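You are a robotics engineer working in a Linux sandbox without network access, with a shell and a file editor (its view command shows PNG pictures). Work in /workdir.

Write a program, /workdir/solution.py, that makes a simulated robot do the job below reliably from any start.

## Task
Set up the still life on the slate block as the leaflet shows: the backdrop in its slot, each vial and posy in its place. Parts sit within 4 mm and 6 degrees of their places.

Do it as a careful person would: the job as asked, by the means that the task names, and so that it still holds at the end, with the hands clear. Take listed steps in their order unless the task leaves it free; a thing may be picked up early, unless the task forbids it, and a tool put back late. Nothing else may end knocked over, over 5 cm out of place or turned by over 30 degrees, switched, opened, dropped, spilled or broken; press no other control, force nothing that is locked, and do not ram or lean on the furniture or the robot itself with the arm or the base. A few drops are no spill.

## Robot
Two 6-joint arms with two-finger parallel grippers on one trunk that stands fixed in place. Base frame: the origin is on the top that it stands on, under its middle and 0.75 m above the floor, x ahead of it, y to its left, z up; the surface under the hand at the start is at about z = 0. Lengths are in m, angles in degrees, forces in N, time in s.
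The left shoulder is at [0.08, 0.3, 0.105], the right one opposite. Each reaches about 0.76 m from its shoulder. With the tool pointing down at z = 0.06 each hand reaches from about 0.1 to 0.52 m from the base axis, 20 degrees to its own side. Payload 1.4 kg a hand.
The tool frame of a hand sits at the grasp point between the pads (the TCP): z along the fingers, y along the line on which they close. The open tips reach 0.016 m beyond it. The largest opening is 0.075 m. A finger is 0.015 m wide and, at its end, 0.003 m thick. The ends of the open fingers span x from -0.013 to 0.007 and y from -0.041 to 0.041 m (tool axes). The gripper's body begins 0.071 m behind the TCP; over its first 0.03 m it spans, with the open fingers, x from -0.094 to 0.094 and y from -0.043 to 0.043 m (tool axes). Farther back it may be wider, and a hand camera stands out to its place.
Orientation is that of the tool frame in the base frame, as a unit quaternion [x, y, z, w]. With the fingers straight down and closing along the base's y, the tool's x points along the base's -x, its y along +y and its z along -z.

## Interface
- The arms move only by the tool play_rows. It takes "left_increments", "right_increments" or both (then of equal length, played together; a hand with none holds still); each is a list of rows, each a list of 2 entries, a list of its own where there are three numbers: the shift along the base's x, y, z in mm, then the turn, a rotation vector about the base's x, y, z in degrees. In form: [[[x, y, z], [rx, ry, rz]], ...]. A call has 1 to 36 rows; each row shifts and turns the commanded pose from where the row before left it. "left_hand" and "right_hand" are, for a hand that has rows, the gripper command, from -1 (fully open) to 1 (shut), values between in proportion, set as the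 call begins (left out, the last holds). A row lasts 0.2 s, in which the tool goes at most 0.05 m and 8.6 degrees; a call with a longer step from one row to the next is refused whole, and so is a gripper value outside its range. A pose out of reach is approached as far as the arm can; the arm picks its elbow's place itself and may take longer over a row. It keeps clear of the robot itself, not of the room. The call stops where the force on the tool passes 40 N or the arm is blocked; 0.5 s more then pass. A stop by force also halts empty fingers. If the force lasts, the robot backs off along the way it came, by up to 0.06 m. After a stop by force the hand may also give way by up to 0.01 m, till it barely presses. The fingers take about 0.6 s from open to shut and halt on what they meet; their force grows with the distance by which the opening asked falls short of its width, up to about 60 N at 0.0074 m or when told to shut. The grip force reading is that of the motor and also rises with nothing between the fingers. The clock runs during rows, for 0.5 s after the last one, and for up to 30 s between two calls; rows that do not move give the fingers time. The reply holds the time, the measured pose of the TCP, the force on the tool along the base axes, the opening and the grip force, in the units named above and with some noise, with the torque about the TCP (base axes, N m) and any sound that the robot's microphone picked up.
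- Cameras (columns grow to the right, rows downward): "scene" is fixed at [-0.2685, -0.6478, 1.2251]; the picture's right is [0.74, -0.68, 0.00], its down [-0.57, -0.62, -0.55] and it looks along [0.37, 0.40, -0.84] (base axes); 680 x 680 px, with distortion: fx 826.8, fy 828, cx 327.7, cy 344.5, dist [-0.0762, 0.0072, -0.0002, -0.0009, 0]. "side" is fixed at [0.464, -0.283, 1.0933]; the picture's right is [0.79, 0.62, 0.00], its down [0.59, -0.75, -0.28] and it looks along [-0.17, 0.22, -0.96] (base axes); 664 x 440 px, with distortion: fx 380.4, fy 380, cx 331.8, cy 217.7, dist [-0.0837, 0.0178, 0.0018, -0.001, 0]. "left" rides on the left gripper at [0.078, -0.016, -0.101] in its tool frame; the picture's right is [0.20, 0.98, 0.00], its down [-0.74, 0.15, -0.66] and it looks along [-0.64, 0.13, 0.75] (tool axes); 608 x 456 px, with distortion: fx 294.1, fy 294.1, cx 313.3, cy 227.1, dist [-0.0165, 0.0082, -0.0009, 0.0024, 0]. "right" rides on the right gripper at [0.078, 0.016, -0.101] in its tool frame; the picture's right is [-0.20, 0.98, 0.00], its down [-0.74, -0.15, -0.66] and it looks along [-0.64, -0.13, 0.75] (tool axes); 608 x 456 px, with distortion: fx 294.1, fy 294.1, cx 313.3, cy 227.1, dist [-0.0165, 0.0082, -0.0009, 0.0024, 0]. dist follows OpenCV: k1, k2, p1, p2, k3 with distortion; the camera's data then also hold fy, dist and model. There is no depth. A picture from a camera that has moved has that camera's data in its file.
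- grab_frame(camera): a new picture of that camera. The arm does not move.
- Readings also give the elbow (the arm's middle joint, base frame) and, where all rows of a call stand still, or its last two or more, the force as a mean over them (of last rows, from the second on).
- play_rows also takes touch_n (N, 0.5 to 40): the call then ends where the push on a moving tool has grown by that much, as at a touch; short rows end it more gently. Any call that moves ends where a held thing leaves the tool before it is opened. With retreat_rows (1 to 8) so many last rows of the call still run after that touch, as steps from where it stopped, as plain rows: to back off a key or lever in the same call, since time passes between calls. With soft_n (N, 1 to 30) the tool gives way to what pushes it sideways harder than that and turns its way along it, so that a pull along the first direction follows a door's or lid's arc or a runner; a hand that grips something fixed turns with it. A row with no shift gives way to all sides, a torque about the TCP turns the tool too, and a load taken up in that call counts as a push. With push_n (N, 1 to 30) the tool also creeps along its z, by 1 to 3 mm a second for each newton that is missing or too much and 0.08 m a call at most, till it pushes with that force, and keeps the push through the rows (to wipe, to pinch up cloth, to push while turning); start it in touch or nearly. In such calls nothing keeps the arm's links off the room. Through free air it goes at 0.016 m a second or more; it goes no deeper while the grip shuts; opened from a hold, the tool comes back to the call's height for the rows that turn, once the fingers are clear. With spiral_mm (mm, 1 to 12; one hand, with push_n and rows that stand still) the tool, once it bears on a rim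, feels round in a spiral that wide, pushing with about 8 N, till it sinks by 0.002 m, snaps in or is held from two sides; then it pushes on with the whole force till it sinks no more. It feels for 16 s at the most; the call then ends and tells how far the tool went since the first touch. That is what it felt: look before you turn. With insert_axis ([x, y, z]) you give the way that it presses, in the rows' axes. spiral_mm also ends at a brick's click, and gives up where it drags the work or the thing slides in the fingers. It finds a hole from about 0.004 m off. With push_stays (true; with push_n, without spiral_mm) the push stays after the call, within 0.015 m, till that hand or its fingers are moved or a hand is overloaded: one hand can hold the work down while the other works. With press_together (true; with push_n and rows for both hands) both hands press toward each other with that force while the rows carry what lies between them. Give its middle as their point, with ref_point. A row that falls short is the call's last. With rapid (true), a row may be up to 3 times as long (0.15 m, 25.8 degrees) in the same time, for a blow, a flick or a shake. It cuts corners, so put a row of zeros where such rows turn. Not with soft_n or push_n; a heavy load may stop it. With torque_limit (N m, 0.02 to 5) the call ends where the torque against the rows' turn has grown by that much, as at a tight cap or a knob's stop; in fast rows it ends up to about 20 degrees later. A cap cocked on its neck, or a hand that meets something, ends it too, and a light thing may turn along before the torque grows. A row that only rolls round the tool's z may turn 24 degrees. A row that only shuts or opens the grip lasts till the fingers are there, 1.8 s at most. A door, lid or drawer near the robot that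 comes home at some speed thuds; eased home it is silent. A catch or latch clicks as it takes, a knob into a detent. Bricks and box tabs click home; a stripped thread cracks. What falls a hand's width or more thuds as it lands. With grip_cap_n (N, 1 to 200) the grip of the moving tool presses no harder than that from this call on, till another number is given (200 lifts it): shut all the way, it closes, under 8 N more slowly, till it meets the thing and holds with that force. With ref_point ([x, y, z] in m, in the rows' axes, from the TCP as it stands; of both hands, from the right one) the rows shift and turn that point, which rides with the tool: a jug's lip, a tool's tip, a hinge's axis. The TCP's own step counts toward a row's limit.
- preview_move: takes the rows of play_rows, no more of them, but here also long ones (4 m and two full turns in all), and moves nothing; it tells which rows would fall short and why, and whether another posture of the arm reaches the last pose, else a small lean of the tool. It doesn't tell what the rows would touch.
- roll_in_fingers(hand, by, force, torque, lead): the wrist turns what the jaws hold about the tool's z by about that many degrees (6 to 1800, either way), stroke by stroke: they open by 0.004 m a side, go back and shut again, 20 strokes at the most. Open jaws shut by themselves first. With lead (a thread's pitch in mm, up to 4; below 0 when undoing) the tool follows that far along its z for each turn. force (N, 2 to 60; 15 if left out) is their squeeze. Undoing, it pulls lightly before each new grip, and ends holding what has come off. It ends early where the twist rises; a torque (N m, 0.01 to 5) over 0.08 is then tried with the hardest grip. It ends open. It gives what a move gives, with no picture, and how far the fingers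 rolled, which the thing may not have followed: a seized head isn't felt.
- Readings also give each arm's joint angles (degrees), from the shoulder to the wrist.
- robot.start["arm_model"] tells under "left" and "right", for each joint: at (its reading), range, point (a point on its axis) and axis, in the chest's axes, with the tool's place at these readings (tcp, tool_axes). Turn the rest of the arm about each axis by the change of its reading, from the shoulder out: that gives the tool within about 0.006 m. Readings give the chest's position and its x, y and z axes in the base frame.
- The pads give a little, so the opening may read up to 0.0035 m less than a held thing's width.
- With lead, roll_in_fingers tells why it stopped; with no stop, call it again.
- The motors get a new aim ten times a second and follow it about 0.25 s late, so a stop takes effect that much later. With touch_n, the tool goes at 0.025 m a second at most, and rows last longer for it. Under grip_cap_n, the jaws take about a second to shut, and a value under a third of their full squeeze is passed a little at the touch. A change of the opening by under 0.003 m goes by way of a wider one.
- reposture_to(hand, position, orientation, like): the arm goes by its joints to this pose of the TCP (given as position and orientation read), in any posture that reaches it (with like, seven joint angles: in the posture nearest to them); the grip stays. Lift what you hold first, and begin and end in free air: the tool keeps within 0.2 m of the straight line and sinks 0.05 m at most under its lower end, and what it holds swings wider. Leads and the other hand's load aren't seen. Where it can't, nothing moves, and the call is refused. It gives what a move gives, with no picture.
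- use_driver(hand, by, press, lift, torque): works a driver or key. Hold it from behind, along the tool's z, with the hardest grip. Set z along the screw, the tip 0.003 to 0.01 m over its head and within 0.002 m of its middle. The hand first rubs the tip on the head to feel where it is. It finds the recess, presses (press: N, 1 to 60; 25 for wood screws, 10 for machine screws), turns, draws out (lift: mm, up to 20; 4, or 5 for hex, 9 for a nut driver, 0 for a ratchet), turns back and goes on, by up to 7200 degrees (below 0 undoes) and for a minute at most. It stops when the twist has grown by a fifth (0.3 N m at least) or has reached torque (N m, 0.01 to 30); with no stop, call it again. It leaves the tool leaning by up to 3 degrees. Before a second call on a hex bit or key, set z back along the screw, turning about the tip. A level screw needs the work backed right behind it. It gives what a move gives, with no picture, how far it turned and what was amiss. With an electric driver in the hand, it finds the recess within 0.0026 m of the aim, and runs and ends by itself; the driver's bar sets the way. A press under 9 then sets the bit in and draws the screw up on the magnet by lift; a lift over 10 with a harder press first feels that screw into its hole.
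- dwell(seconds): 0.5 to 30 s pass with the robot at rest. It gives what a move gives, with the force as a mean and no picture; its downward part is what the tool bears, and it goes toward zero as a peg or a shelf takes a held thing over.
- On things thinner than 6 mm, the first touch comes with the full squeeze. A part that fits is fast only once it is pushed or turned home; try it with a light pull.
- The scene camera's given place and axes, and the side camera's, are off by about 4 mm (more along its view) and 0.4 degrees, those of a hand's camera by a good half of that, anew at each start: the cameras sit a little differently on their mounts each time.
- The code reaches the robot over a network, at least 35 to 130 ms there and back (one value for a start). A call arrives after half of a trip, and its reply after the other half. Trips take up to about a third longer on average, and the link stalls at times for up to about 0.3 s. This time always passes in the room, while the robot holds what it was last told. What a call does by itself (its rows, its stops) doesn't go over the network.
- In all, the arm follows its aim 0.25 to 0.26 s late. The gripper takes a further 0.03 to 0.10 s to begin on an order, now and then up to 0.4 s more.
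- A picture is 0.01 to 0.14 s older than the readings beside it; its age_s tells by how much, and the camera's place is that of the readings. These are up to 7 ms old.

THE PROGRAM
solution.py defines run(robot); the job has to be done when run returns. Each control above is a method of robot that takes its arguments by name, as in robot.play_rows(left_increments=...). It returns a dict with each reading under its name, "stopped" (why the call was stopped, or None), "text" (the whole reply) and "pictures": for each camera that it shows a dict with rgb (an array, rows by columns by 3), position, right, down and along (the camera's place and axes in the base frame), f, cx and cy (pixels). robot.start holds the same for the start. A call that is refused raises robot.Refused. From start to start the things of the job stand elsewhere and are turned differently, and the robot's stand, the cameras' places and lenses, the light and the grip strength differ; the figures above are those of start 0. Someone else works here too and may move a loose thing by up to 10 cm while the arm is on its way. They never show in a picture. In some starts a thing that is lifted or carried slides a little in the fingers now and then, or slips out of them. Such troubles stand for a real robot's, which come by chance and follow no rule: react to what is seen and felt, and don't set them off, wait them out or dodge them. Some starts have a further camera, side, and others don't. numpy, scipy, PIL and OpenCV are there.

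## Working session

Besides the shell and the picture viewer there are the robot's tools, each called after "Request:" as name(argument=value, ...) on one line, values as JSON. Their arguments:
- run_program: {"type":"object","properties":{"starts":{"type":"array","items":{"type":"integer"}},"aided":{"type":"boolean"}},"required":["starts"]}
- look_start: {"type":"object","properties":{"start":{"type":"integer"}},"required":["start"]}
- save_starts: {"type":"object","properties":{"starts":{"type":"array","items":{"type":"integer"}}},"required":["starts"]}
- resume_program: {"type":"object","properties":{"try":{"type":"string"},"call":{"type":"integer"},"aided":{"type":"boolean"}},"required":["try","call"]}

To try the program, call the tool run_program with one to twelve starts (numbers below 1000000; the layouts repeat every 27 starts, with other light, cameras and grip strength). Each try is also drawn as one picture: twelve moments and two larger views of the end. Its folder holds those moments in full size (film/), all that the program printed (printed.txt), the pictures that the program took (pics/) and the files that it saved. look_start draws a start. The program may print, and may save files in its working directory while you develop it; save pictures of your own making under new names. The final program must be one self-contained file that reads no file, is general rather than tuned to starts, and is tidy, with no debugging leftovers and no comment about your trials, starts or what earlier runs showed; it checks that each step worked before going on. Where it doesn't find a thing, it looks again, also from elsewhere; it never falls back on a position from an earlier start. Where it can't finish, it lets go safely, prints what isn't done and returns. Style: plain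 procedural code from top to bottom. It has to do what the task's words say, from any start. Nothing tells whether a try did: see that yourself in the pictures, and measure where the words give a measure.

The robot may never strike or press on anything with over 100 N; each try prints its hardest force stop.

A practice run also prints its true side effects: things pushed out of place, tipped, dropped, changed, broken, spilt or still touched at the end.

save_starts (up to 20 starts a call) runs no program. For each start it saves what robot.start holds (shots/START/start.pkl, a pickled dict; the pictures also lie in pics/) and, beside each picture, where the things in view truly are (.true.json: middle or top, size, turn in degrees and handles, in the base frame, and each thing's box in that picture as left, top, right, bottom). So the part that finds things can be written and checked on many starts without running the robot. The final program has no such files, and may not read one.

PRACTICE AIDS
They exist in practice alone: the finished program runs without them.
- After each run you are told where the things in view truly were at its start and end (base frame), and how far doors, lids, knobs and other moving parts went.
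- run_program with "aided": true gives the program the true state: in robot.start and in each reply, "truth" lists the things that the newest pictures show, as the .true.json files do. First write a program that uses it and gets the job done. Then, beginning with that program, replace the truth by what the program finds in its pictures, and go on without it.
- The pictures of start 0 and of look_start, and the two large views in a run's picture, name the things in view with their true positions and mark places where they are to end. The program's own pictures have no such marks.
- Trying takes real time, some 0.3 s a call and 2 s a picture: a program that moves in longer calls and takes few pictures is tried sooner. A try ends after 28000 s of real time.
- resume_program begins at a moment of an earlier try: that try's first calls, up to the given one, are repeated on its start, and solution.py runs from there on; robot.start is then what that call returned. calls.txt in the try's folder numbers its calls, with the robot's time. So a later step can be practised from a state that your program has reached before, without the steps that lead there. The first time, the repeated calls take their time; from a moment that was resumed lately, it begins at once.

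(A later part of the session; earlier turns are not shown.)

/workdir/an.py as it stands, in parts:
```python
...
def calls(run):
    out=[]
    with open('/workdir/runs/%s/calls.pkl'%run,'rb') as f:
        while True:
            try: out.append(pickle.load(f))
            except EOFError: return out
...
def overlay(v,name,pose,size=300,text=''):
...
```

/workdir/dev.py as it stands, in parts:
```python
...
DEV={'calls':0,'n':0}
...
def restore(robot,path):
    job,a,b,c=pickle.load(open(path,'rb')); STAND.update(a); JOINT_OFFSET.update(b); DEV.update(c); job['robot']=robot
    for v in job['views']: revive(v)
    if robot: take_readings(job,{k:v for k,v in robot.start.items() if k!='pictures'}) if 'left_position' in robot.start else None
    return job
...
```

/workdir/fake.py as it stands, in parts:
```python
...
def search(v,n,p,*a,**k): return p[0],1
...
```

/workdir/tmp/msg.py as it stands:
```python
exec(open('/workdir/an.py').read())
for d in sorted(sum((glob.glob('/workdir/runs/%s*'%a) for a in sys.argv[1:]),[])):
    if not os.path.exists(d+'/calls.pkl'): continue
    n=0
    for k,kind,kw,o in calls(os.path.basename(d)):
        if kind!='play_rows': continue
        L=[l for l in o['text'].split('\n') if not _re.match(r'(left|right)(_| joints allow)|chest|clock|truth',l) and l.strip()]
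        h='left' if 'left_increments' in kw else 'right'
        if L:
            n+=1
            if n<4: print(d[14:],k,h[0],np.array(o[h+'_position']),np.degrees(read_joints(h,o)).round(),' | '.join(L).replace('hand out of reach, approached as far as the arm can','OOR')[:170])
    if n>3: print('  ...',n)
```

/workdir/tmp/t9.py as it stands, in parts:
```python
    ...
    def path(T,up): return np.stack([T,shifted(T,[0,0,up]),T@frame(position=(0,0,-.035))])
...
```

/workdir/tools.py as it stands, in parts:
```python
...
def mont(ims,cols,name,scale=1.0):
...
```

Request:
run_program(starts=[0,1,4,6,11,14,22,26], aided=true)

```text
start 0: the program ran to its end; ended at 952 s after 525 calls; force stops 0; side effects: none; picture: runs/014_start0/film.png
truly, at the start (base frame, m): slate block middle [0.366, -0.22, 0.015], turned 55.0 degrees; backdrop board middle [0.556, 0.096, 0.116], turned -111.0 degrees; short glass vial middle [0.404, -0.02, 0.028], turned -142.0 degrees; pink dried posy middle [0.274, -0.474, 0.02], turned -84.0 degrees; medium glass vial middle [0.241, -0.105, 0.036], turned -166.0 degrees; yellow dried posy middle [0.204, -0.481, 0.02], turned -84.0 degrees; tall glass vial middle [0.258, 0.187, 0.044], turned -65.0 degrees; teal dried posy middle [0.344, -0.467, 0.02], turned -84.0 degrees; stem rest middle [0.266, -0.399, 0.007], turned -84.0 degrees; still life leaflet middle [0.608, -0.237, 0.133], turned -97.0 degrees; slotted block middle [0.558, 0.095, 0.013], turned -111.0 degrees; clear pane middle [0.276, 0.663, 0.095], turned -90.0 degrees; slotted block middle [0.277, 0.663, 0.013], turned -90.0 degrees
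truly, at the end (base frame, m): slate block middle [0.418, -0.176, 0.015], turned 56.0 degrees; backdrop board middle [0.392, -0.159, 0.118], turned -124.0 degrees; short glass vial middle [0.469, -0.132, 0.036], turned -21.0 degrees; pink dried posy middle [0.468, -0.131, 0.118], turned 86.0 degrees; medium glass vial middle [0.396, -0.24, 0.044], turned -25.0 degrees; yellow dried posy middle [0.397, -0.24, 0.118], turned 69.0 degrees; teal dried posy middle [0.432, -0.186, 0.118], turned 74.0 degrees; stem rest middle [0.266, -0.399, 0.007], turned -84.0 degrees; still life leaflet middle [0.608, -0.237, 0.133], turned -97.0 degrees; clear pane middle [0.276, 0.663, 0.095], turned -90.0 degrees; slotted block middle [0.558, 0.095, 0.013], turned -113.0 degrees
no longer seen where it was: block
The still life is set up.

start 1: the program ran to its end; ended at 1784 s after 973 calls; force stops 0; side effects: none; picture: runs/014_start1/film.png
truly, at the start (base frame, m): slate block middle [0.304, -0.091, 0.015], turned 145.0 degrees; backdrop board middle [0.245, 0.095, 0.116], turned -44.0 degrees; short glass vial middle [0.139, 0.039, 0.028], turned -156.0 degrees; pink dried posy middle [0.475, -0.343, 0.02], turned -36.0 degrees; medium glass vial middle [0.138, -0.102, 0.036], turned 17.0 degrees; yellow dried posy middle [0.434, -0.399, 0.02], turned -36.0 degrees; tall glass vial middle [0.178, 0.076, 0.044], turned -46.0 degrees; teal dried posy middle [0.517, -0.287, 0.02], turned -36.0 degrees; stem rest middle [0.415, -0.299, 0.007], turned -36.0 degrees; slotted block middle [0.247, 0.096, 0.013], turned -44.0 degrees; still life leaflet middle [0.502, 0.066, 0.133], turned -46.0 degrees
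truly, at the end (base frame, m): slate block middle [0.316, -0.08, 0.015], turned 152.0 degrees; backdrop board middle [0.303, -0.106, 0.118], turned -28.0 degrees; short glass vial middle [0.267, -0.034, 0.036], turned -124.0 degrees; pink dried posy middle [0.207, -0.22, 0.015], turned 113.0 degrees; medium glass vial middle [0.382, -0.094, 0.044], turned -64.0 degrees; yellow dried posy middle [0.384, -0.091, 0.118], turned -73.0 degrees; tall glass vial middle [0.325, -0.064, 0.052], turned -28.0 degrees; teal dried posy middle [0.365, -0.037, 0.015], turned 65.0 degrees; stem rest middle [0.415, -0.298, 0.007], turned -36.0 degrees; slotted block middle [0.248, 0.095, 0.013], turned -44.0 degrees; still life leaflet middle [0.502, 0.066, 0.133], turned -46.0 degrees
the orange vial doesn't go into its place
the orange vial doesn't go into its place
the teal posy isn't seen in its place
no longer seen where it was: teal posy
no longer seen where it was: teal posy
no longer seen where it was: block
not found: block
not found: block
not found: block
not found: block
not found: block
not found: block
not found: block
Not in its place: teal posy, pink posy

start 4: the program ran to its end; ended at 806 s after 491 calls; force stops 0; side effects: none; picture: runs/014_start4/film.png
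truly, at the start (base frame, m): slate block middle [0.32, -0.086, 0.015], turned 56.0 degrees; backdrop board middle [0.284, 0.138, 0.116], turned -26.0 degrees; short glass vial middle [0.229, 0.071, 0.028], turned 25.0 degrees; pink dried posy middle [0.472, -0.301, 0.02], turned -32.0 degrees; medium glass vial middle [0.151, -0.059, 0.036], turned -121.0 degrees; yellow dried posy middle [0.435, -0.361, 0.02], turned -32.0 degrees; tall glass vial middle [0.178, 0.06, 0.044], turned -7.0 degrees; teal dried posy middle [0.509, -0.241, 0.02], turned -32.0 degrees; stem rest middle [0.408, -0.262, 0.007], turned -32.0 degrees; slotted block middle [0.285, 0.14, 0.013], turned -26.0 degrees; still life leaflet middle [0.638, -0.068, 0.133], turned -44.0 degrees
truly, at the end (base frame, m): slate block middle [0.32, -0.086, 0.015], turned 56.0 degrees; backdrop board middle [0.294, -0.069, 0.118], turned -123.0 degrees; short glass vial middle [0.224, -0.335, 0.028], turned 88.0 degrees; pink dried posy middle [0.472, -0.301, 0.02], turned -32.0 degrees; medium glass vial middle [0.299, -0.15, 0.044], turned -58.0 degrees; yellow dried posy middle [0.435, -0.361, 0.02], turned -32.0 degrees; tall glass vial middle [0.178, 0.06, 0.044], turned -7.0 degrees; teal dried posy middle [0.509, -0.241, 0.02], turned -32.0 degrees; stem rest middle [0.408, -0.262, 0.007], turned -32.0 degrees; slotted block middle [0.285, 0.14, 0.013], turned -26.0 degrees
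no longer seen where it was: block
not found: block
not found: block
not found: block
not found: block
not found: block
not found: block
not found: block
not found: block
not found: block
not found: block
Not in its place: orange vial, green vial, yellow posy, teal posy, pink posy

start 6: the program ran to its end; ended at 1498 s after 777 calls; force stops 0; side effects: none; picture: runs/014_start6/film.png
truly, at the start (base frame, m): slate block middle [0.335, -0.269, 0.015], turned 39.0 degrees; backdrop board middle [0.294, 0.091, 0.116], turned -48.0 degrees; short glass vial middle [0.303, -0.097, 0.028], turned -143.0 degrees; pink dried posy middle [0.62, -0.359, 0.02], turned -28.0 degrees; medium glass vial middle [0.19, -0.048, 0.036], turned -70.0 degrees; yellow dried posy middle [0.587, -0.42, 0.02], turned -28.0 degrees; tall glass vial middle [0.238, 0.05, 0.044], turned -34.0 degrees; teal dried posy middle [0.654, -0.297, 0.02], turned -28.0 degrees; stem rest middle [0.555, -0.323, 0.007], turned -28.0 degrees; slotted block middle [0.296, 0.092, 0.013], turned -48.0 degrees; still life leaflet middle [0.512, 0.082, 0.133], turned -45.0 degrees
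truly, at the end (base frame, m): slate block middle [0.332, -0.286, 0.015], turned 33.0 degrees; backdrop board middle [0.312, -0.257, 0.118], turned -147.0 degrees; short glass vial middle [0.396, -0.266, 0.036], turned -48.0 degrees; pink dried posy middle [0.397, -0.262, 0.118], turned 63.0 degrees; medium glass vial middle [0.287, -0.337, 0.044], turned -99.0 degrees; yellow dried posy middle [0.355, -0.497, 0.015], turned -112.0 degrees; teal dried posy middle [0.341, -0.302, 0.118], turned -22.0 degrees; slotted block middle [0.296, 0.092, 0.013], turned -48.0 degrees; still life leaflet middle [0.512, 0.082, 0.133], turned -45.0 degrees; stem rest middle [0.555, -0.323, 0.007], turned -28.0 degrees
the board jams on its way in
the right hand has no hold of the pink posy
the teal posy isn't seen in its place
no longer seen where it was: block
no longer seen where it was: teal posy
no longer seen where it was: teal posy
no grip brings the teal posy to its place
no grip brings the teal posy to its place
no grip brings the teal posy to its place
no grip brings the teal posy to its place
no grip brings the teal posy to its place
no grip brings the teal posy to its place
no grip brings the teal posy to its place
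Not in its place: yellow posy, teal posy

start 11: the program ran to its end; ended at 987 s after 528 calls; force stops 0; side effects: none; picture: runs/014_start11/film.png
truly, at the start (base frame, m): slate block middle [0.329, -0.171, 0.015], turned -90.0 degrees; backdrop board middle [0.469, 0.136, 0.116], turned -109.0 degrees; short glass vial middle [0.486, -0.266, 0.028], turned -106.0 degrees; pink dried posy middle [0.392, -0.446, 0.02], turned -107.0 degrees; medium glass vial middle [0.321, 0.224, 0.036], turned -42.0 degrees; yellow dried posy middle [0.325, -0.425, 0.02], turned -107.0 degrees; tall glass vial middle [0.369, 0.146, 0.044], turned -90.0 degrees; teal dried posy middle [0.459, -0.467, 0.02], turned -107.0 degrees; slotted block middle [0.471, 0.135, 0.013], turned -109.0 degrees; stem rest middle [0.415, -0.374, 0.007], turned -107.0 degrees; clear pane middle [0.276, 0.663, 0.095], turned -90.0 degrees; slotted block middle [0.277, 0.663, 0.013], turned -90.0 degrees
truly, at the end (base frame, m): slate block middle [0.329, -0.171, 0.015], turned -90.0 degrees; backdrop board middle [0.36, -0.171, 0.118], turned -90.0 degrees; short glass vial middle [0.311, -0.237, 0.036], turned 30.0 degrees; pink dried posy middle [0.312, -0.237, 0.118], turned 72.0 degrees; medium glass vial middle [0.311, -0.106, 0.044], turned 74.0 degrees; yellow dried posy middle [0.312, -0.105, 0.118], turned -25.0 degrees; tall glass vial middle [0.312, -0.171, 0.052], turned -146.0 degrees; teal dried posy middle [0.312, -0.172, 0.118], turned 0.0 degrees; stem rest middle [0.415, -0.374, 0.007], turned -108.0 degrees; slotted block middle [0.469, 0.136, 0.013], turned -109.0 degrees; clear pane middle [0.276, 0.663, 0.095], turned -90.0 degrees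; still life leaflet middle [0.63, -0.183, 0.133], turned -90.0 degrees
The still life is set up.

start 14: the program ran to its end; ended at 1424 s after 818 calls; force stops 0; side effects: none; picture: runs/014_start14/film.png
truly, at the start (base frame, m): slate block middle [0.25, -0.21, 0.015], turned -161.0 degrees; backdrop board middle [0.587, 0.092, 0.116], turned -117.0 degrees; short glass vial middle [0.303, -0.105, 0.028], turned -4.0 degrees; pink dried posy middle [0.307, -0.497, 0.02], turned -113.0 degrees; medium glass vial middle [0.391, -0.05, 0.036], turned 153.0 degrees; yellow dried posy middle [0.243, -0.47, 0.02], turned -113.0 degrees; tall glass vial middle [0.285, 0.19, 0.044], turned -51.0 degrees; teal dried posy middle [0.371, -0.525, 0.02], turned -113.0 degrees; still life leaflet middle [0.584, -0.273, 0.133], turned -91.0 degrees; stem rest middle [0.336, -0.428, 0.007], turned -113.0 degrees; slotted block middle [0.589, 0.091, 0.013], turned -117.0 degrees; clear pane middle [0.276, 0.663, 0.095], turned -90.0 degrees; slotted block middle [0.277, 0.663, 0.013], turned -90.0 degrees
truly, at the end (base frame, m): slate block middle [0.25, -0.21, 0.015], turned -161.0 degrees; backdrop board middle [0.259, -0.239, 0.118], turned -161.0 degrees; short glass vial middle [0.182, -0.214, 0.036], turned -15.0 degrees; pink dried posy middle [0.185, -0.218, 0.118], turned -72.0 degrees; medium glass vial middle [0.305, -0.172, 0.044], turned 129.0 degrees; yellow dried posy middle [0.306, -0.172, 0.118], turned -5.0 degrees; tall glass vial middle [0.244, -0.193, 0.052], turned -63.0 degrees; teal dried posy middle [0.245, -0.192, 0.118], turned -11.0 degrees; stem rest middle [0.336, -0.428, 0.007], turned -113.0 degrees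; still life leaflet middle [0.584, -0.273, 0.133], turned -91.0 degrees; clear pane middle [0.276, 0.663, 0.095], turned -90.0 degrees
the pink posy doesn't go into its place
The still life is set up.

start 22: the simulator could not run this start; take another

start 26: the program ran to its end; ended at 1401 s after 772 calls; force stops 0; side effects: none; picture: runs/014_start26/film.png
truly, at the start (base frame, m): slate block middle [0.299, 0.196, 0.015], turned 158.0 degrees; backdrop board middle [0.462, 0.427, 0.116], turned -63.0 degrees; short glass vial middle [0.306, 0.364, 0.028], turned 10.0 degrees; pink dried posy middle [0.431, -0.193, 0.02], turned -122.0 degrees; medium glass vial middle [0.448, 0.298, 0.036], turned -115.0 degrees; yellow dried posy middle [0.371, -0.156, 0.02], turned -122.0 degrees; tall glass vial middle [0.381, 0.432, 0.044], turned -93.0 degrees; teal dried posy middle [0.49, -0.23, 0.02], turned -122.0 degrees; stem rest middle [0.47, -0.129, 0.007], turned -122.0 degrees; slotted block middle [0.464, 0.428, 0.013], turned -63.0 degrees; clear pane middle [0.276, 0.963, 0.095], turned -90.0 degrees; slotted block middle [0.277, 0.963, 0.013], turned -90.0 degrees
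truly, at the end (base frame, m): slate block middle [0.293, 0.215, 0.015], turned 164.0 degrees; backdrop board middle [0.284, 0.185, 0.118], turned -16.0 degrees; short glass vial middle [0.236, 0.251, 0.036], turned -28.0 degrees; pink dried posy middle [0.236, 0.251, 0.118], turned -64.0 degrees; medium glass vial middle [0.36, 0.215, 0.044], turned 89.0 degrees; yellow dried posy middle [0.361, 0.214, 0.118], turned -65.0 degrees; tall glass vial middle [0.298, 0.232, 0.052], turned -164.0 degrees; teal dried posy middle [0.297, 0.232, 0.118], turned 99.0 degrees; slotted block middle [0.479, 0.436, 0.013], turned -51.0 degrees; stem rest middle [0.47, -0.129, 0.007], turned -122.0 degrees; still life leaflet middle [0.629, 0.207, 0.133], turned -91.0 degrees
no longer seen where it was: block
the left hand was stopped on leaving the teal posy
The still life is set up.
```

```bash
cd /workdir && cat > tmp/ev.py <<'E'
# when did resting things move (truth), and troubles
exec(open('/workdir/an.py').read())
for d in sorted(sum((glob.glob('/workdir/runs/%s'%a) for a in sys.argv[1:]),[])):
    if not os.path.exists(d+'/calls.pkl'): continue
    L=[];last=None
    for k,kind,kw,o in calls(os.path.basename(d)):
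        for t in o.get('truth') or []:
            if t['name']=='slate block':
                x=np.array((*t['centre'][:2],t['yaw']/1000))*1000
                if last is not None and abs(x-last).max()>1.5: L.append((k,(x-last).round().tolist()))
                if last is None or abs(x-last).max()>1.5: last=x
    print(d[14:],'block moves',L)
E
python tmp/ev.py '014*'; for s in 0 1 4 6 11 14 26; do echo == $s; grep -E "TROUBLE|FOUND|END" runs/014_start$s/dev.txt | grep -v "not found\|no grip" | cut -c1-330; done; python tmp/msg.py 014
```

```text
014_start0 block moves [(34, [52.0, 44.0, 1.0])]
014_start1 block moves [(701, [12.0, 11.0, 7.0])]
014_start11 block moves []
014_start14 block moves []
014_start26 block moves [(525, [-7.0, 19.0, 6.0]), (529, [4.0, 15.0, 0.0]), (531, [-3.0, -15.0, 0.0])]
014_start4 block moves []
014_start6 block moves [(685, [-3.0, -17.0, -6.0])]
== 0
[67 184s cpu33] TROUBLE no longer seen where it was: block ['work_on', 'bring', 'reach_and_grip', 'approach', 'glance']
[79 194s cpu41] FOUND block [ 410.84 -175.94   -0.  ] [0. 0. 1.] true err [ 0. -0. 15.] tilt 0.0/0
[525 952s cpu121] END ('board', '[-0.4  0.1  0. ] tilt 0') ('blue', '[-0.4  0.5  0. ] tilt 0') ('orange', '[ 0.1 -0.   0. ] tilt 0') ('green', '[-0.   0.3 -0. ] tilt 0') ('yellow', '[ 0.2 -0.4  2. ] tilt 0') ('teal', '[-0.5  0.8  2. ] tilt 0') ('pink', '[0.3 1.7 2. ] tilt 0')
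== 1
[389 701s cpu102] TROUBLE the orange vial doesn't go into its place ['work_on', 'bring', 'set_in']
[452 837s cpu113] TROUBLE the orange vial doesn't go into its place ['work_on', 'bring', 'set_in']
[708 1324s cpu186] TROUBLE the teal posy isn't seen in its place ['work_on', 'bring', 'set_in', 'lower', 'review']
[713 1326s cpu189] FOUND teal [268.36  16.47  19.29] [ 0.88 -0.47  0.01] true err [  8.  -18.4   4.8] tilt 89.7/85
[723 1342s cpu193] TROUBLE no longer seen where it was: teal posy ['work_on', 'bring', 'reach_and_grip', 'glance']
[735 1351s cpu199] FOUND teal [265.26  14.31  19.97] [ 0.9  -0.44  0.  ] true err [  9.7 -18.3   5. ] tilt 90.0/85
[744 1364s cpu203] TROUBLE no longer seen where it was: teal posy ['work_on', 'bring', 'reach_and_grip', 'glance']
[756 1374s cpu209] FOUND teal [267.47  10.4    6.14] [ 0.9  -0.43  0.08] true err [  6.3 -18.    0. ] tilt 85.1/85
[823 1503s cpu230] TROUBLE no longer seen where it was: block ['work_on', 'bring', 'set_in', 'measure_grip', 'inspect', 'glance']
[973 1784s cpu436] END ('board', '[-0.7 -1.9  0. ] tilt 1') ('blue', '[ 0.2 -0.6  0. ] tilt 0') ('orange', '[-0.4 -0.4  0. ] tilt 0') ('green', '[-0.1  0.4 -0. ] tilt 0') ('yellow', '[-0.2 -4.2  2. ] tilt 3') ('teal', '[ -23.1  -43.  -101. ] tilt 85') ('pink', '[ -34.5  192.8 -101. ] tilt 85')
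== 4
[302 552s cpu80] TROUBLE no longer seen where it was: block ['work_on', 'bring', 'set_in', 'measure_grip', 'inspect', 'glance']
[491 806s cpu274] END ('board', '[-0.4  0.1  0. ] tilt 0') ('blue', '[ 0.2 -0.4  0. ] tilt 0') ('orange', '[ 41.6 217.4  -8. ] tilt 0') ('green', '[-325.1  -41.7   -8. ] tilt 0') ('yellow', '[ -98.7 -231.1  -96. ] tilt 90') ('teal', '[ -22.8 -225.4  -96. ] tilt 90') ('pink', '[-158.2 -228.2  -96. ] tilt 90')
== 6
[219 460s cpu63] TROUBLE the board jams on its way in ['work_on', 'straighten', 'lower']
[472 926s cpu112] TROUBLE the right hand has no hold of the pink posy ['work_on', 'bring', 'reach_and_grip', 'carry_along']
[486 938s cpu117] FOUND pink [ 482.88 -311.8    20.  ] [ 0.96 -0.29  0.  ] true err [0.4 1.1 0. ] tilt 90.0/90
[692 1323s cpu163] TROUBLE the teal posy isn't seen in its place ['work_on', 'bring', 'set_in', 'lower', 'review']
[697 1325s cpu165] TROUBLE no longer seen where it was: block ['recover', 'look_for_lost', 'glance']
[702 1329s cpu169] FOUND teal [ 976.15 -210.79    4.18] [-0.74  0.67  0.09] true err [ 515.2 -231.  -104.9] tilt 85.1/0
[708 1341s cpu172] FOUND block [ 338.22 -288.11   -0.  ] [0. 0. 1.] true err [ 0. -0. 15.] tilt 0.0/0
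[748 1426s cpu185] TROUBLE no longer seen where it was: teal posy ['work_on', 'bring', 'put_down', 'inspect', 'glance']
[760 1434s cpu190] FOUND teal [ 382.78 -440.51   19.78] [0.33 0.95 0.  ] true err [ 38.  -69.4 -98. ] tilt 89.9/0
[765 1447s cpu195] TROUBLE no longer seen where it was: teal posy ['work_on', 'bring', 'reach_and_grip', 'approach', 'glance']
[770 1450s cpu197] FOUND teal [274.95 488.68   4.48] [ 0.67 -0.74  0.09] true err [ 390.1  599.1 -104.5] tilt 85.1/0
[777 1498s cpu232] END ('board', '[-1.   4.2  0. ] tilt 2') ('blue', '[-0.5 -0.3  0. ] tilt 0') ('orange', '[-0.6  0.5  0. ] tilt 0') ('green', '[-0.4 -0.1 -0. ] tilt 0') ('yellow', '[ -30.6 -171.5 -101. ] tilt 85') ('teal', '[-1.2 -0.3  2. ] tilt 0') ('pink', '[2.6 2.7 2. ] tilt 3')
== 11
[528 987s cpu118] END ('board', '[ 0. -0.  0.] tilt 0') ('blue', '[-0. -0.  0.] tilt 0') ('orange', '[0. 1. 0.] tilt 0') ('green', '[ 1. -0. -0.] tilt 0') ('yellow', '[-1.  1.  2.] tilt 0') ('teal', '[1. 1. 2.] tilt 0') ('pink', '[1. 1. 2.] tilt 0')
== 14
[542 978s cpu112] TROUBLE the pink posy doesn't go into its place ['work_on', 'bring', 'set_in']
[818 1424s cpu172] END ('board', '[ 0.9 -0.6  0. ] tilt 0') ('blue', '[ 0.6 -0.   0. ] tilt 0') ('orange', '[ 0.1 -0.   0. ] tilt 0') ('green', '[ 0.6 -0.4 -0. ] tilt 0') ('yellow', '[-0.3  0.3  2. ] tilt 0') ('teal', '[-1.1 -0.6  2. ] tilt 0') ('pink', '[-0.9  4.4  2. ] tilt 4')
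== 26
[532 984s cpu119] TROUBLE no longer seen where it was: block ['work_on', 'bring', 'set_in', 'lower', 'review', 'inspect', 'glance']
[537 986s cpu122] FOUND block [292. 213.  -0.] [0. 0. 1.] true err [-0.  0. 15.] tilt 0.0/0
[537 986s cpu123] FOUND teal [297.19 229.05  11.32] [-0.02 -0.05  1.  ] true err [-0.2  6.2 -1.8] tilt 2.9/1
[559 1029s cpu125] TROUBLE the left hand was stopped on leaving the teal posy ['work_on', 'straighten', 'lower', 'let_go']
[564 1031s cpu126] FOUND teal [296.58 229.63   9.96] [-0.   -0.01  1.  ] true err [-0.1 -0.1 -3. ] tilt 0.4/0
[772 1400s cpu170] END ('board', '[0.4 0.3 0. ] tilt 0') ('blue', '[ 0.6 -0.5  0. ] tilt 0') ('orange', '[-0.1  0.3  0. ] tilt 0') ('green', '[-0.3 -0.9 -0. ] tilt 0') ('yellow', '[-0.6  0.2  2. ] tilt 0') ('teal', '[0.8 0.6 2. ] tilt 0') ('pink', '[-0.3 -0.9  2. ] tilt 0')
014_start1 705 l [0.33 0.   0.1 ] [-37.  -2.  39.   0. -24. -20.] stopped in row 19 (left hand): the held thing left the tool; the commanded pose is now the measured one
014_start26 530 l [0.32 0.33 0.16] [ 39. -11.  33.  63. -42. -66.] stopped in row 7 (left hand): the held thing left the tool; the commanded pose is now the measured one
014_start26 538 l [0.37 0.28 0.08] [ 20.  26.   7.  87. -59. 108.] left OOR: row 1 (row 1: joint 4 at its end (1 is at the shoulder); short by 0.015 m and 5.0 degrees)
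014_start26 559 l [0.28 0.27 0.12] [ 37. -12.  51.  76. -82. 117.] left OOR: row 6 (row 6: joint 6 at its end (1 is at the shoulder); short by 0.007 m and 0.0 degrees)
014_start6 471 r [ 0.6  -0.35  0.02] [ -6.  40. -11.  26.  -3.  24.] stopped in row 1 (right hand): the held thing left the tool; the commanded pose is now the measured one
014_start6 690 r [ 0.33 -0.33  0.13] [-42.  14.  25.  85.  50.  78.] stopped in row 9 (right hand): the held thing left the tool; the commanded pose is now the measured one
```

```bash
cd /workdir && sh_(){ awk -v a=$2 -v b=$3 '{n=substr($1,2)+0} n>=a&&n<=b' runs/$1/dev.txt | grep -v "bystander\|saved\|inspect" | sed 's/ cpu[0-9]*//; s/  */ /g' | cut -c1-230; }; echo "== 1"; sh_ 014_start1 670 708; echo "== 6"; sh_ 014_start6 660 692; echo "== 26";  sh_ 014_start26 500 532
```

```text
== 1
[679 1266s] gripped teal change [ 0.3 -0.1 0. 0. -0. -0.1] width 0.0055 miss [-0.2 0.8 -2.6 0.3 0.2 0.1]
[689 1289s] measured teal 2 in tool [ 0.14 0.5 0.62 -0.05 0.18 -0.21] sd [7.89 0.45 2.46 0.68 1.72 0.33] chi 0.3 true err [-1.1 2.2 1.7] tilt 0.6/1
[689 1289s] firm [ 0.04 0.47 0.21 -0.05 0.01 -0.19] true err [-0.8 1.9 1.7] tilt 0.5/1
[693 1301s] OFFER teal 1 (4, 0) -1.0 [0.2 0.1 5.6] [ 1.9 -1. -4.9] [ -0.6 -0.7 -14. ] true off [ 0.7 -2.2 69. ] tilt 1
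[696 1301s] measured teal 1 in tool [ 0.06 0.54 0.62 -0.03 -1.55 -0.05] sd [7.93 0.78 5.22 0.68 3.14 0.51] chi 0.5 true err [-1.3 2.1 2.2] tilt 1.3/1
[696 1301s] firm [ 0.01 0.47 0.05 -0.06 -0.16 -0.24] true err [-0.9 1.8 2. ] tilt 0.2/1
[697 1307s] deep [ 0.8 -0.6 2. -0. -0.1 -0.1]
[698 1310s] rest [-0.4 -2. 0.2 -0.1 0.1 -0. ] true off [ 2.4 -1.1 49. ] tilt 1
[705 1321s] STOPPED stopped in row 19 (left hand): the held thing left the tool; the commanded pose is now the measured one
[708 1324s] REVIEW teal -3 [ 0. -0. -0.] true [ -23.1 -43. -101. ] tilt 85
[708 1324s] TROUBLE the teal posy isn't seen in its place ['work_on', 'bring', 'set_in', 'lower', 'review']
== 6
[671 1280s] measured teal 2 in tool [ -1.54 0.67 2.16 -0.29 -10.35 -0.7 ] sd [6.02 0.57 2.55 0.67 0.67 0.58] chi 73.0 true err [-1.2 -1.3 -6.8] tilt 10.4/9
[676 1297s] OFFER teal 1 (4, 0) 1.0 [ 0.2 -0.9 5.7] [ 1. 2.1 -1.6] [ 1.4 -0.9 -6. ] [-0.9 3.8 -8.1] true off [ 0. -2.6 84. ] tilt 2
[680 1297s] measured teal 1 in tool [ 0.11 0.02 0.55 -0. 0.77 -0.02] sd [7.85 0.99 2.18 0.69 1.09 0.68] chi 0.4 true err [ 0.5 0.7 -6.9] tilt 1.9/2
[680 1297s] firm [ 0.07 0.17 0.32 -0.05 0.38 -0.18] true err [ 0.3 0.5 -7. ] tilt 1.5/2
[681 1303s] deep [-0.8 1.6 3.9 0.3 0.4 0. ]
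[682 1306s] rest [-0.6 1.8 0.7 0.6 0.3 0.2] true off [ 0.5 -0.4 59. ] tilt 1
[690 1316s] STOPPED stopped in row 9 (right hand): the held thing left the tool; the commanded pose is now the measured one
[690 1316s] no travel ", line 1017, in check
[692 1323s] REVIEW teal 0 [ 0.3 -0.2 -0. ] true [-0.1 1.4 2. ] tilt 0
[692 1323s] TROUBLE the teal posy isn't seen in its place ['work_on', 'bring', 'set_in', 'lower', 'review']
== 26
[503 926s] gripped teal change [ 0.2 -0.1 -0. 0. 0. -0. ] width 0.0054 miss [ 0.5 0.3 1.4 0. -0.1 0.2]
[513 942s] measured teal 2 in tool [ 1.3 0.02 1.83 -0.02 0.31 0.15] sd [6.28 0.47 1.07 0.68 0.6 0.26] chi 1.2 true err [-0. 0.2 -2.2] tilt 0.3/0
[513 942s] firm [-0.12 0.08 1.41 -0.03 0.18 0.15] true err [ 0.2 0.1 -0.7] tilt 0.2/0
[517 955s] OFFER teal 1 (4, 0) -1.0 [0.1 0.2 6.1] [ 2.6 -1.7 -4.1] [-2.4 -0. -9.4] true off [-0.3 -2.6 77. ] tilt 1
[520 955s] measured teal 2 in tool [ 0.01 0.21 -0.17 -0.05 -0.16 0.28] sd [7.93 0.46 1.24 0.68 0.67 0.26] chi 0.2 true err [ 0.3 0.9 -1.3] tilt 0.6/1
[520 955s] firm [ 0.02 0.21 -0.13 -0.05 -0.11 0.28] true err [ 0.2 0.9 -1.4] tilt 0.6/1
[521 960s] deep [ 0. 0.2 2.2 0.1 -0. 0.1]
[522 963s] rest [-1.5 0.4 -1.4 -0.1 0.3 0.4] true off [ 0.3 -1.3 50. ] tilt 1
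[530 978s] STOPPED stopped in row 7 (left hand): the held thing left the tool; the commanded pose is now the measured one
[530 978s] no travel py", line 1017, in check
```

```bash
cd /workdir && cat > tmp/d.sh <<'E'
awk -v a=$2 -v b=$3 '{n=substr($1,2)+0} n>=a&&n<=b' /workdir/runs/$1/dev.txt | grep -v "bystander\|saved\|inspect" | grep -E "${4:-.}" | sed 's/ cpu[0-9]*//; s/  */ /g' | cut -c1-${5:-230}
E
chmod +x tmp/d.sh; tmp/d.sh 014_start4 270 303; awk '$1>=290&&$1<=345&&$3=="block"' runs/014_start4/sight.txt | tr '\n' ';' | cut -c1-2500; echo; ls runs/014_start4/*.pkl | head -8
```

```text
[282 518s] gripped green change [-0. -0.4 0.1 0. -0. 0. ] width 0.0186 miss [-1. -1.1 -1.2 -0. 0.3 -0.2]
[293 534s] measured green 1 in tool [-0.69 -0.11 0.28 0.04 -1.74 0.04] sd [1.58 0.97 0.93 0.68 2.02 0.68] chi 0.9 true err [-0.8 -0.7 -0. ] tilt 1.7/0
[293 534s] firm [-0.61 0.21 0.03 -0.1 -0.43 -0.1 ] true err [-0.3 -0.6 0.2] tilt 0.5/0
[298 552s] OFFER green 1 (8, 0) 1.0 [0.3 0.1 4.4] [-1.9 2.2 -1.6] [ 0.2 -0.4 -7.2] [ 0.2 -0.5 -12.4] true off [-0. 0.3 10. ] tilt 1
290 v/133_left.png block 1 77 78;291 v/134_scene.png block 0 42 77;292 v/135_side.png block 0 3 3;293 v/136_right.png block 0 20 27;299 v/137_left.png block 0 30 32;300 v/138_scene.png block 1 43 76;301 v/139_side.png block 0 5 5;302 v/140_right.png block 0 31 36;307 v/141_scene.png block 0 40 76;307 v/142_side.png block 0 18 26;307 v/143_left.png block 0 39 42;307 v/144_right.png block 1 43 71;307 v/141_scene.png block 0 42 77;307 v/142_side.png block 0 10 14;307 v/143_left.png block 1 73 82;307 v/144_right.png block 0 30 36;307 v/141_scene.png block -1 41 144;307 v/142_side.png block 0 22 43;307 v/143_left.png block -1 32 99;307 v/144_right.png block 0 10 16;313 v/145_scene.png block 0 14 26;313 v/148_right.png block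 0 4 9;313 v/145_scene.png block 0 40 77;313 v/146_side.png block 0 9 12;313 v/148_right.png block 0 25 37;313 v/145_scene.png block 0 7 19;313 v/148_right.png block 0 6 16;315 v/145_scene.png block 0 4 15;315 v/146_side.png block -1 15 82;315 v/149_scene.png block 0 7 13;315 v/150_side.png block -1 14 80;315 v/145_scene.png block 0 40 77;315 v/146_side.png block 0 9 12;315 v/148_right.png block 0 28 37;315 v/149_scene.png block 0 40 77;315 v/150_side.png block 0 11 15;315 v/145_scene.png block 0 7 19;315 v/148_right.png block 0 5 16;315 v/149_scene.png block 0 10 23;317 v/145_scene.png block 0 13 40;317 v/146_side.png block -1 13 102;317 v/149_scene.png block 0 13 41;317 v/150_side.png block -1 12 97;317 v/151_scene.png block 0 3 17;317 v/152_side.png block -1 31 132;317 v/145_scene.png block 0 40 77;317 v/146_side.png block 0 9 12;317 v/148_right.png block 0 26 56;317 v/149_scene.png block 0 40 77;317 v/150_side.png block 0 8 10;317 v/151_scene.png block 0 40 77;317 v/152_side.png block 0 13 15;317 v/145_scene.png block 0 0 0;317 v/146_side.png block -1 11 89;317 v/149_scene.png block 0 0 0;317 v/150_side.png block -1 12 89;317 v/151_scene.png block 0 0 0;317 v/152_side.png block -1 11 86;319 v/145_scene.png block 0 5 22;319 v/146_side.png block -1 15 107;319 v/149_scene.png block 0 6 19;319 v/150_side.png block -1 15 104;319 v/151_scene.png block 0 6 19;319 v/152_side.png block -1 13 106;319 v/153_scene.png block 0 6 19;319 v/154_side.png block -1 15 107;319 v/145_scene.png block 0 40 77;319 v/146_side.png block 0 9 12;319 v/148_right.png block 0 26 37;319 v/149_scene.png block 0 40 77;319 v/150_side.png block 0 12 17;319 v/151_scene.png block 0 39 77;319 v/152_side.png block 0 10 14;319 v/153_scene.png block 0 41 77;319 v/154_side.png blo

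runs/014_start4/calls.pkl
runs/014_start4/job_059_cal.pkl
runs/014_start4/job_104_board.pkl
runs/014_start4/job_215_blue.pkl
runs/014_start4/job_293_green.pkl
runs/014_start4/job_302_trouble.pkl
runs/014_start4/job_321_trouble.pkl
runs/014_start4/job_338_trouble.pkl
```

```bash
cd /workdir && cat > tmp/ov2.py <<'E'
# python tmp/ov2.py RUN:jobtag:name:view,view ...   overlays of logged fits
exec(open('/workdir/an.py').read())
ims=[]
for a in sys.argv[1:]:
    run,tag,name,vs=a.split(':'); job=restore(None,sorted(glob.glob('/workdir/runs/%s/job_*%s*.pkl'%(run,tag)))[0])
    for k in vs.split(','):
        v=DEV['views'][int(k)-1]
        f=sorted([f for n,w,f in job['log'] if n==name and w is v],key=lambda f:-f['hits'])
        ims.append(overlay(v,name,f[0]['pose'] if f else job['world'][name],420,'%s %s %s %s'%(run[4:],k,v['name'],'%d/%d'%(f[0]['hits'],f[0]['visible']) if f else '-')))
mont(ims,3,'ov.png')
E
tmp/d.sh 014_start1 790 823; awk '$1>=818&&$1<=836&&$3=="block"' runs/014_start1/sight.txt | cut -d' ' -f2,4- | tr '\n' ';' | cut -c1-1200; python tmp/ov2.py 014_start4:302:block:134,137,140,139
```

```text
[790 1432s] put down [ 0.1 -2.8 0.5 -0.2 -0. -0.6] true err [-26.3 -10.8 -0.7] tilt 85.3/85
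[790 1432s] PLAN pink 0.01 left (4,109,-42) None
[811 1481s] gripped pink change [-0.3 0.1 0.1 0. 0. 0. ] width 0.0055 miss [-1.5 5.2 1.6 0.2 -0. 0.2]
v/398_right.png -1 9 52;v/399_scene.png 0 1 18;v/400_side.png 0 5 38;v/401_left.png 0 0 0;v/402_scene.png 0 4 5;v/403_side.png -1 13 51;v/404_left.png 0 0 0;v/405_right.png 1 55 67;v/402_scene.png 0 13 33;v/403_side.png 0 25 53;v/404_left.png 0 0 0;v/405_right.png 0 20 21;v/402_scene.png 0 10 15;v/403_side.png -1 11 91;v/404_left.png 0 0 0;v/405_right.png 1 53 69;v/406_scene.png 0 3 3;v/407_side.png 0 10 28;v/408_left.png 0 0 0;v/406_scene.png 0 13 34;v/407_side.png 0 3 9;v/408_left.png 0 0 0;v/406_scene.png 0 12 17;v/407_side.png -1 9 79;v/408_left.png 0 0 0;v/406_scene.png 0 3 3;v/407_side.png 0 9 27;v/408_left.png 0 0 0;v/410_scene.png 0 3 3;v/411_side.png 0 9 28;v/406_scene.png 0 14 34;v/407_side.png 0 3 9;v/408_left.png 0 0 0;v/410_scene.png 0 13 34;v/411_side.png 0 11 31;v/406_scene.png 0 11 17;v/407_side.png -1 9 76;v/408_left.png 0 0 0;v/410_scene.png 0 12 17;v/411_side.png -1 14 76;
```

View /workdir/tmp/ov.png

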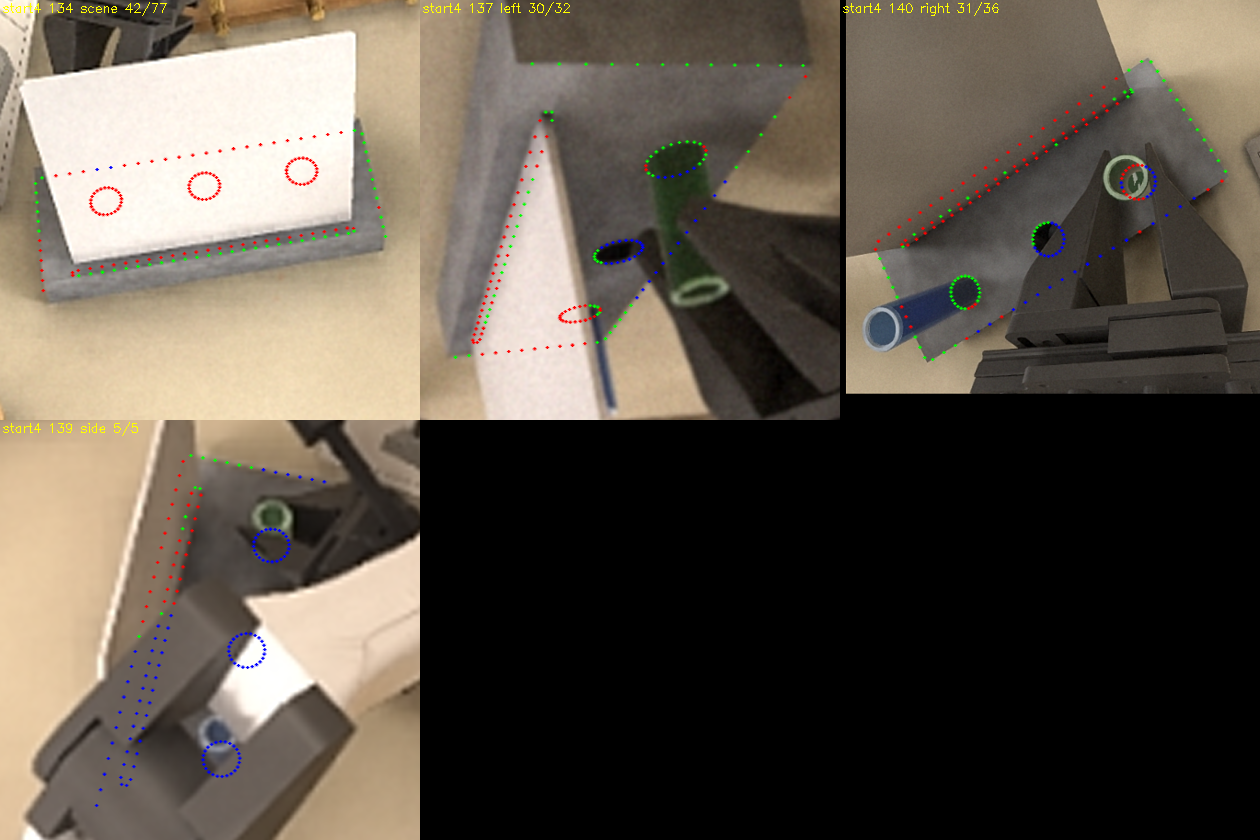

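```bash
cd /workdir && cat > tmp/st.py <<'E'
import re,sys,glob,collections,numpy as np
np.set_printoptions(precision=1,suppress=True,linewidth=200)
kind=lambda n:'vial' if n in('blue','green','orange') else 'board' if n=='board' else 'posy'
vec=lambda s:np.array(s.split(),float)
for d in sorted(sum((glob.glob('/workdir/runs/%s/dev.txt'%a) for a in sys.argv[1:]),[])):
    out=[];err=None;last=None
    for l in open(d):
        m=re.search(r'(measured (\w+) (-?\d+)|firm).*true err \[(.*?)\] tilt (.*)',l)
        if m:
            err=vec(m[4]); v=m[3] or v; tl=m[5]
        m=re.search(r'OFFER (\w+) (\d)',l)
        if m:
            if m[1]!=last: out.append('\n   '+m[1]); last=m[1]
            out.append(m[2]+('' if err is None or np.linalg.norm(err)<3 else '(%s v%s %.0f,%.0f,%.0f)'%(l.split()[0][1:],v,*err)))
    print(d[14:-8],' '.join(out).replace('\n   ','| '))
E
python tmp/st.py '014*'; grep -h "put down\|  down" runs/014*/dev.txt | sed 's/ cpu[0-9]*//; s/  */ /g' | cut -c1-120
```

```text
014_start0 | board 1 | green 1 | blue 1 | orange 1 | pink 1 | teal 1 | yellow 1
014_start1 | board 1 | blue 1 | green 1 1 | orange 1 1 1 0 0(413 v1 2,6,-2) 0(423 v1 -1,4,-1) 0(436 v0 -1,4,-1) 0 1 | yellow 1 | teal 1
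014_start11 | board 1 | blue 1 | green 1 | orange 1 | yellow 1 | teal 1 | pink 1
014_start14 | board 1 | blue 1 | orange 1 | green 1 | yellow 1 | teal 1 | pink 0 0 0 0 1
014_start26 | board 1 | blue 1 | orange 1 | green 1 | yellow 1(432 v3 -0,2,3) | teal 1 | pink 1
014_start4 | board 1 | blue 1 | green 1
014_start6 | board 0 1 1 | blue 1 | green 1 | orange 1 1 | pink 1 | teal 1(676 v2 -1,-1,-7)
[241 477s] down [-0.8 -0.3 0.3 -0. 0.1 -0.1] true err [0.8 0.7 0.3] tilt 0.1/0
[247 482s] put down [-1.4 -0. 0. 0. -0. 0. ] true err [ 2. -0. 0.] tilt 0.0/0
[563 1047s] down [-0.3 -0.2 1.4 0.2 0. 0.1] true err [ 1. 1.8 -4.3] tilt 85.0/85
[573 1061s] put down [-1.4 -2.7 -0.5 0.5 -0.3 0.4] true err [ 1.1 4.6 -0.5] tilt 84.6/85
[651 1213s] down [ 0.2 -0.5 1.5 -0.2 -0.2 0.2] true err [0.6 0.9 0.9] tilt 84.9/85
[662 1229s] put down [ 3.2 6.3 0.4 0.1 -0.2 -2.3] true err [ 1.2 0.4 -0.5] tilt 85.1/85
[780 1420s] down [-0.3 -0.3 1. -0.1 0.1 -0.1] true err [-24.5 -10.9 -1.1] tilt 85.2/85
[790 1432s] put down [ 0.1 -2.8 0.5 -0.2 -0. -0.6] true err [-26.3 -10.8 -0.7] tilt 85.3/85
[961 1762s] down [-1.1 7.4 1.1 0.5 -0.2 0.1] true err [-25.4 -11.7 0.7] tilt 84.8/85
[972 1777s] put down [0.7 6.4 0.4 0.1 0. 0.2] true err [-27.3 -11.8 -0.3] tilt 85.0/85
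[475 860s] down [ 0.2 0.3 0.9 0.2 -0. 0.1] true err [ 1.2 0.1 -0. ] tilt 85.1/85
[486 871s] put down [-1.7 0.3 0. 0.1 -0.4 0.4] true err [ 3.1 -1. -0.2] tilt 84.7/85
[387 723s] down [ 0.7 -1.2 2.4 -0.2 -0.2 -0.1] true err [ 1.4 1.3 -0. ] tilt 85.4/86
[398 738s] put down [ 2. 3.7 -0.8 0.2 0.4 2.6] true err [-0.3 0.8 -1.1] tilt 84.7/85
[478 887s] down [ 0.2 0.2 1.9 0. 0. -0.1] true err [0.1 0.9 0.8] tilt 85.2/85
[489 902s] put down [-3.1 1.8 0.2 -0.3 -0.3 0.3] true err [ 3.5 -0.1 0. ] tilt 84.7/85
[590 1081s] down [ 0.4 -0.9 1.4 -0.4 -0.4 -0.1] true err [ 0.9 0.4 -1.5] tilt 85.6/86
[598 1093s] put down [ 3.1 -2.3 0.2 0.1 0.2 -0.2] true err [-2.2 1. -0.3] tilt 84.9/85
[263 491s] down [ 1.9 0.2 1.9 -0.1 -0.2 0.1] true err [-1.7 2.6 1.9] tilt 0.3/2
[269 496s] put down [ 1.6 -1.2 0.1 -0. -0. 0. ] true err [-2.1 2.5 0.1] tilt 0.0/0
[484 794s] down [-0.3 0.8 -0.1 0.2 0.2 -0.1] true err [-0.5 2.5 -0.1] tilt 0.3/1
[490 799s] put down [-0.4 0.4 0. 0. -0. -0. ] true err [-1.6 2. 0. ] tilt 0.0/0
[512 988s] down [-1. -1. 2.1 -0. 0. 0. ] true err [-1.3 1.5 0. ] tilt 85.1/86
[523 1002s] put down [-2.5 -0.2 0.2 0.3 -0.5 -0.7] true err [-2.6 1.8 0.3] tilt 84.6/85
[598 1152s] down [ 0.4 1.4 2.1 -0. 0. 0.1] true err [-0.3 1.2 -1. ] tilt 85.2/85
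[609 1167s] put down [-1. -4.6 0.1 -0.8 -0.5 9.5] true err [-2.1 1.8 -0.1] tilt 84.7/85
[634 1214s] down [-0.2 1. 1.3 0.1 0.1 0.2] true err [-2. 3.1 -0.8] tilt 85.2/85
[645 1229s] put down [ 0.3 1.4 -0.3 -0.3 -0.5 -0.3] true err [-2.2 3.1 -0.2] tilt 84.5/85
[740 1414s] down [ 1.8 0.8 5.1 0.7 -0.5 0. ] true err [0.3 0. 0.5] tilt 86.0/87
```

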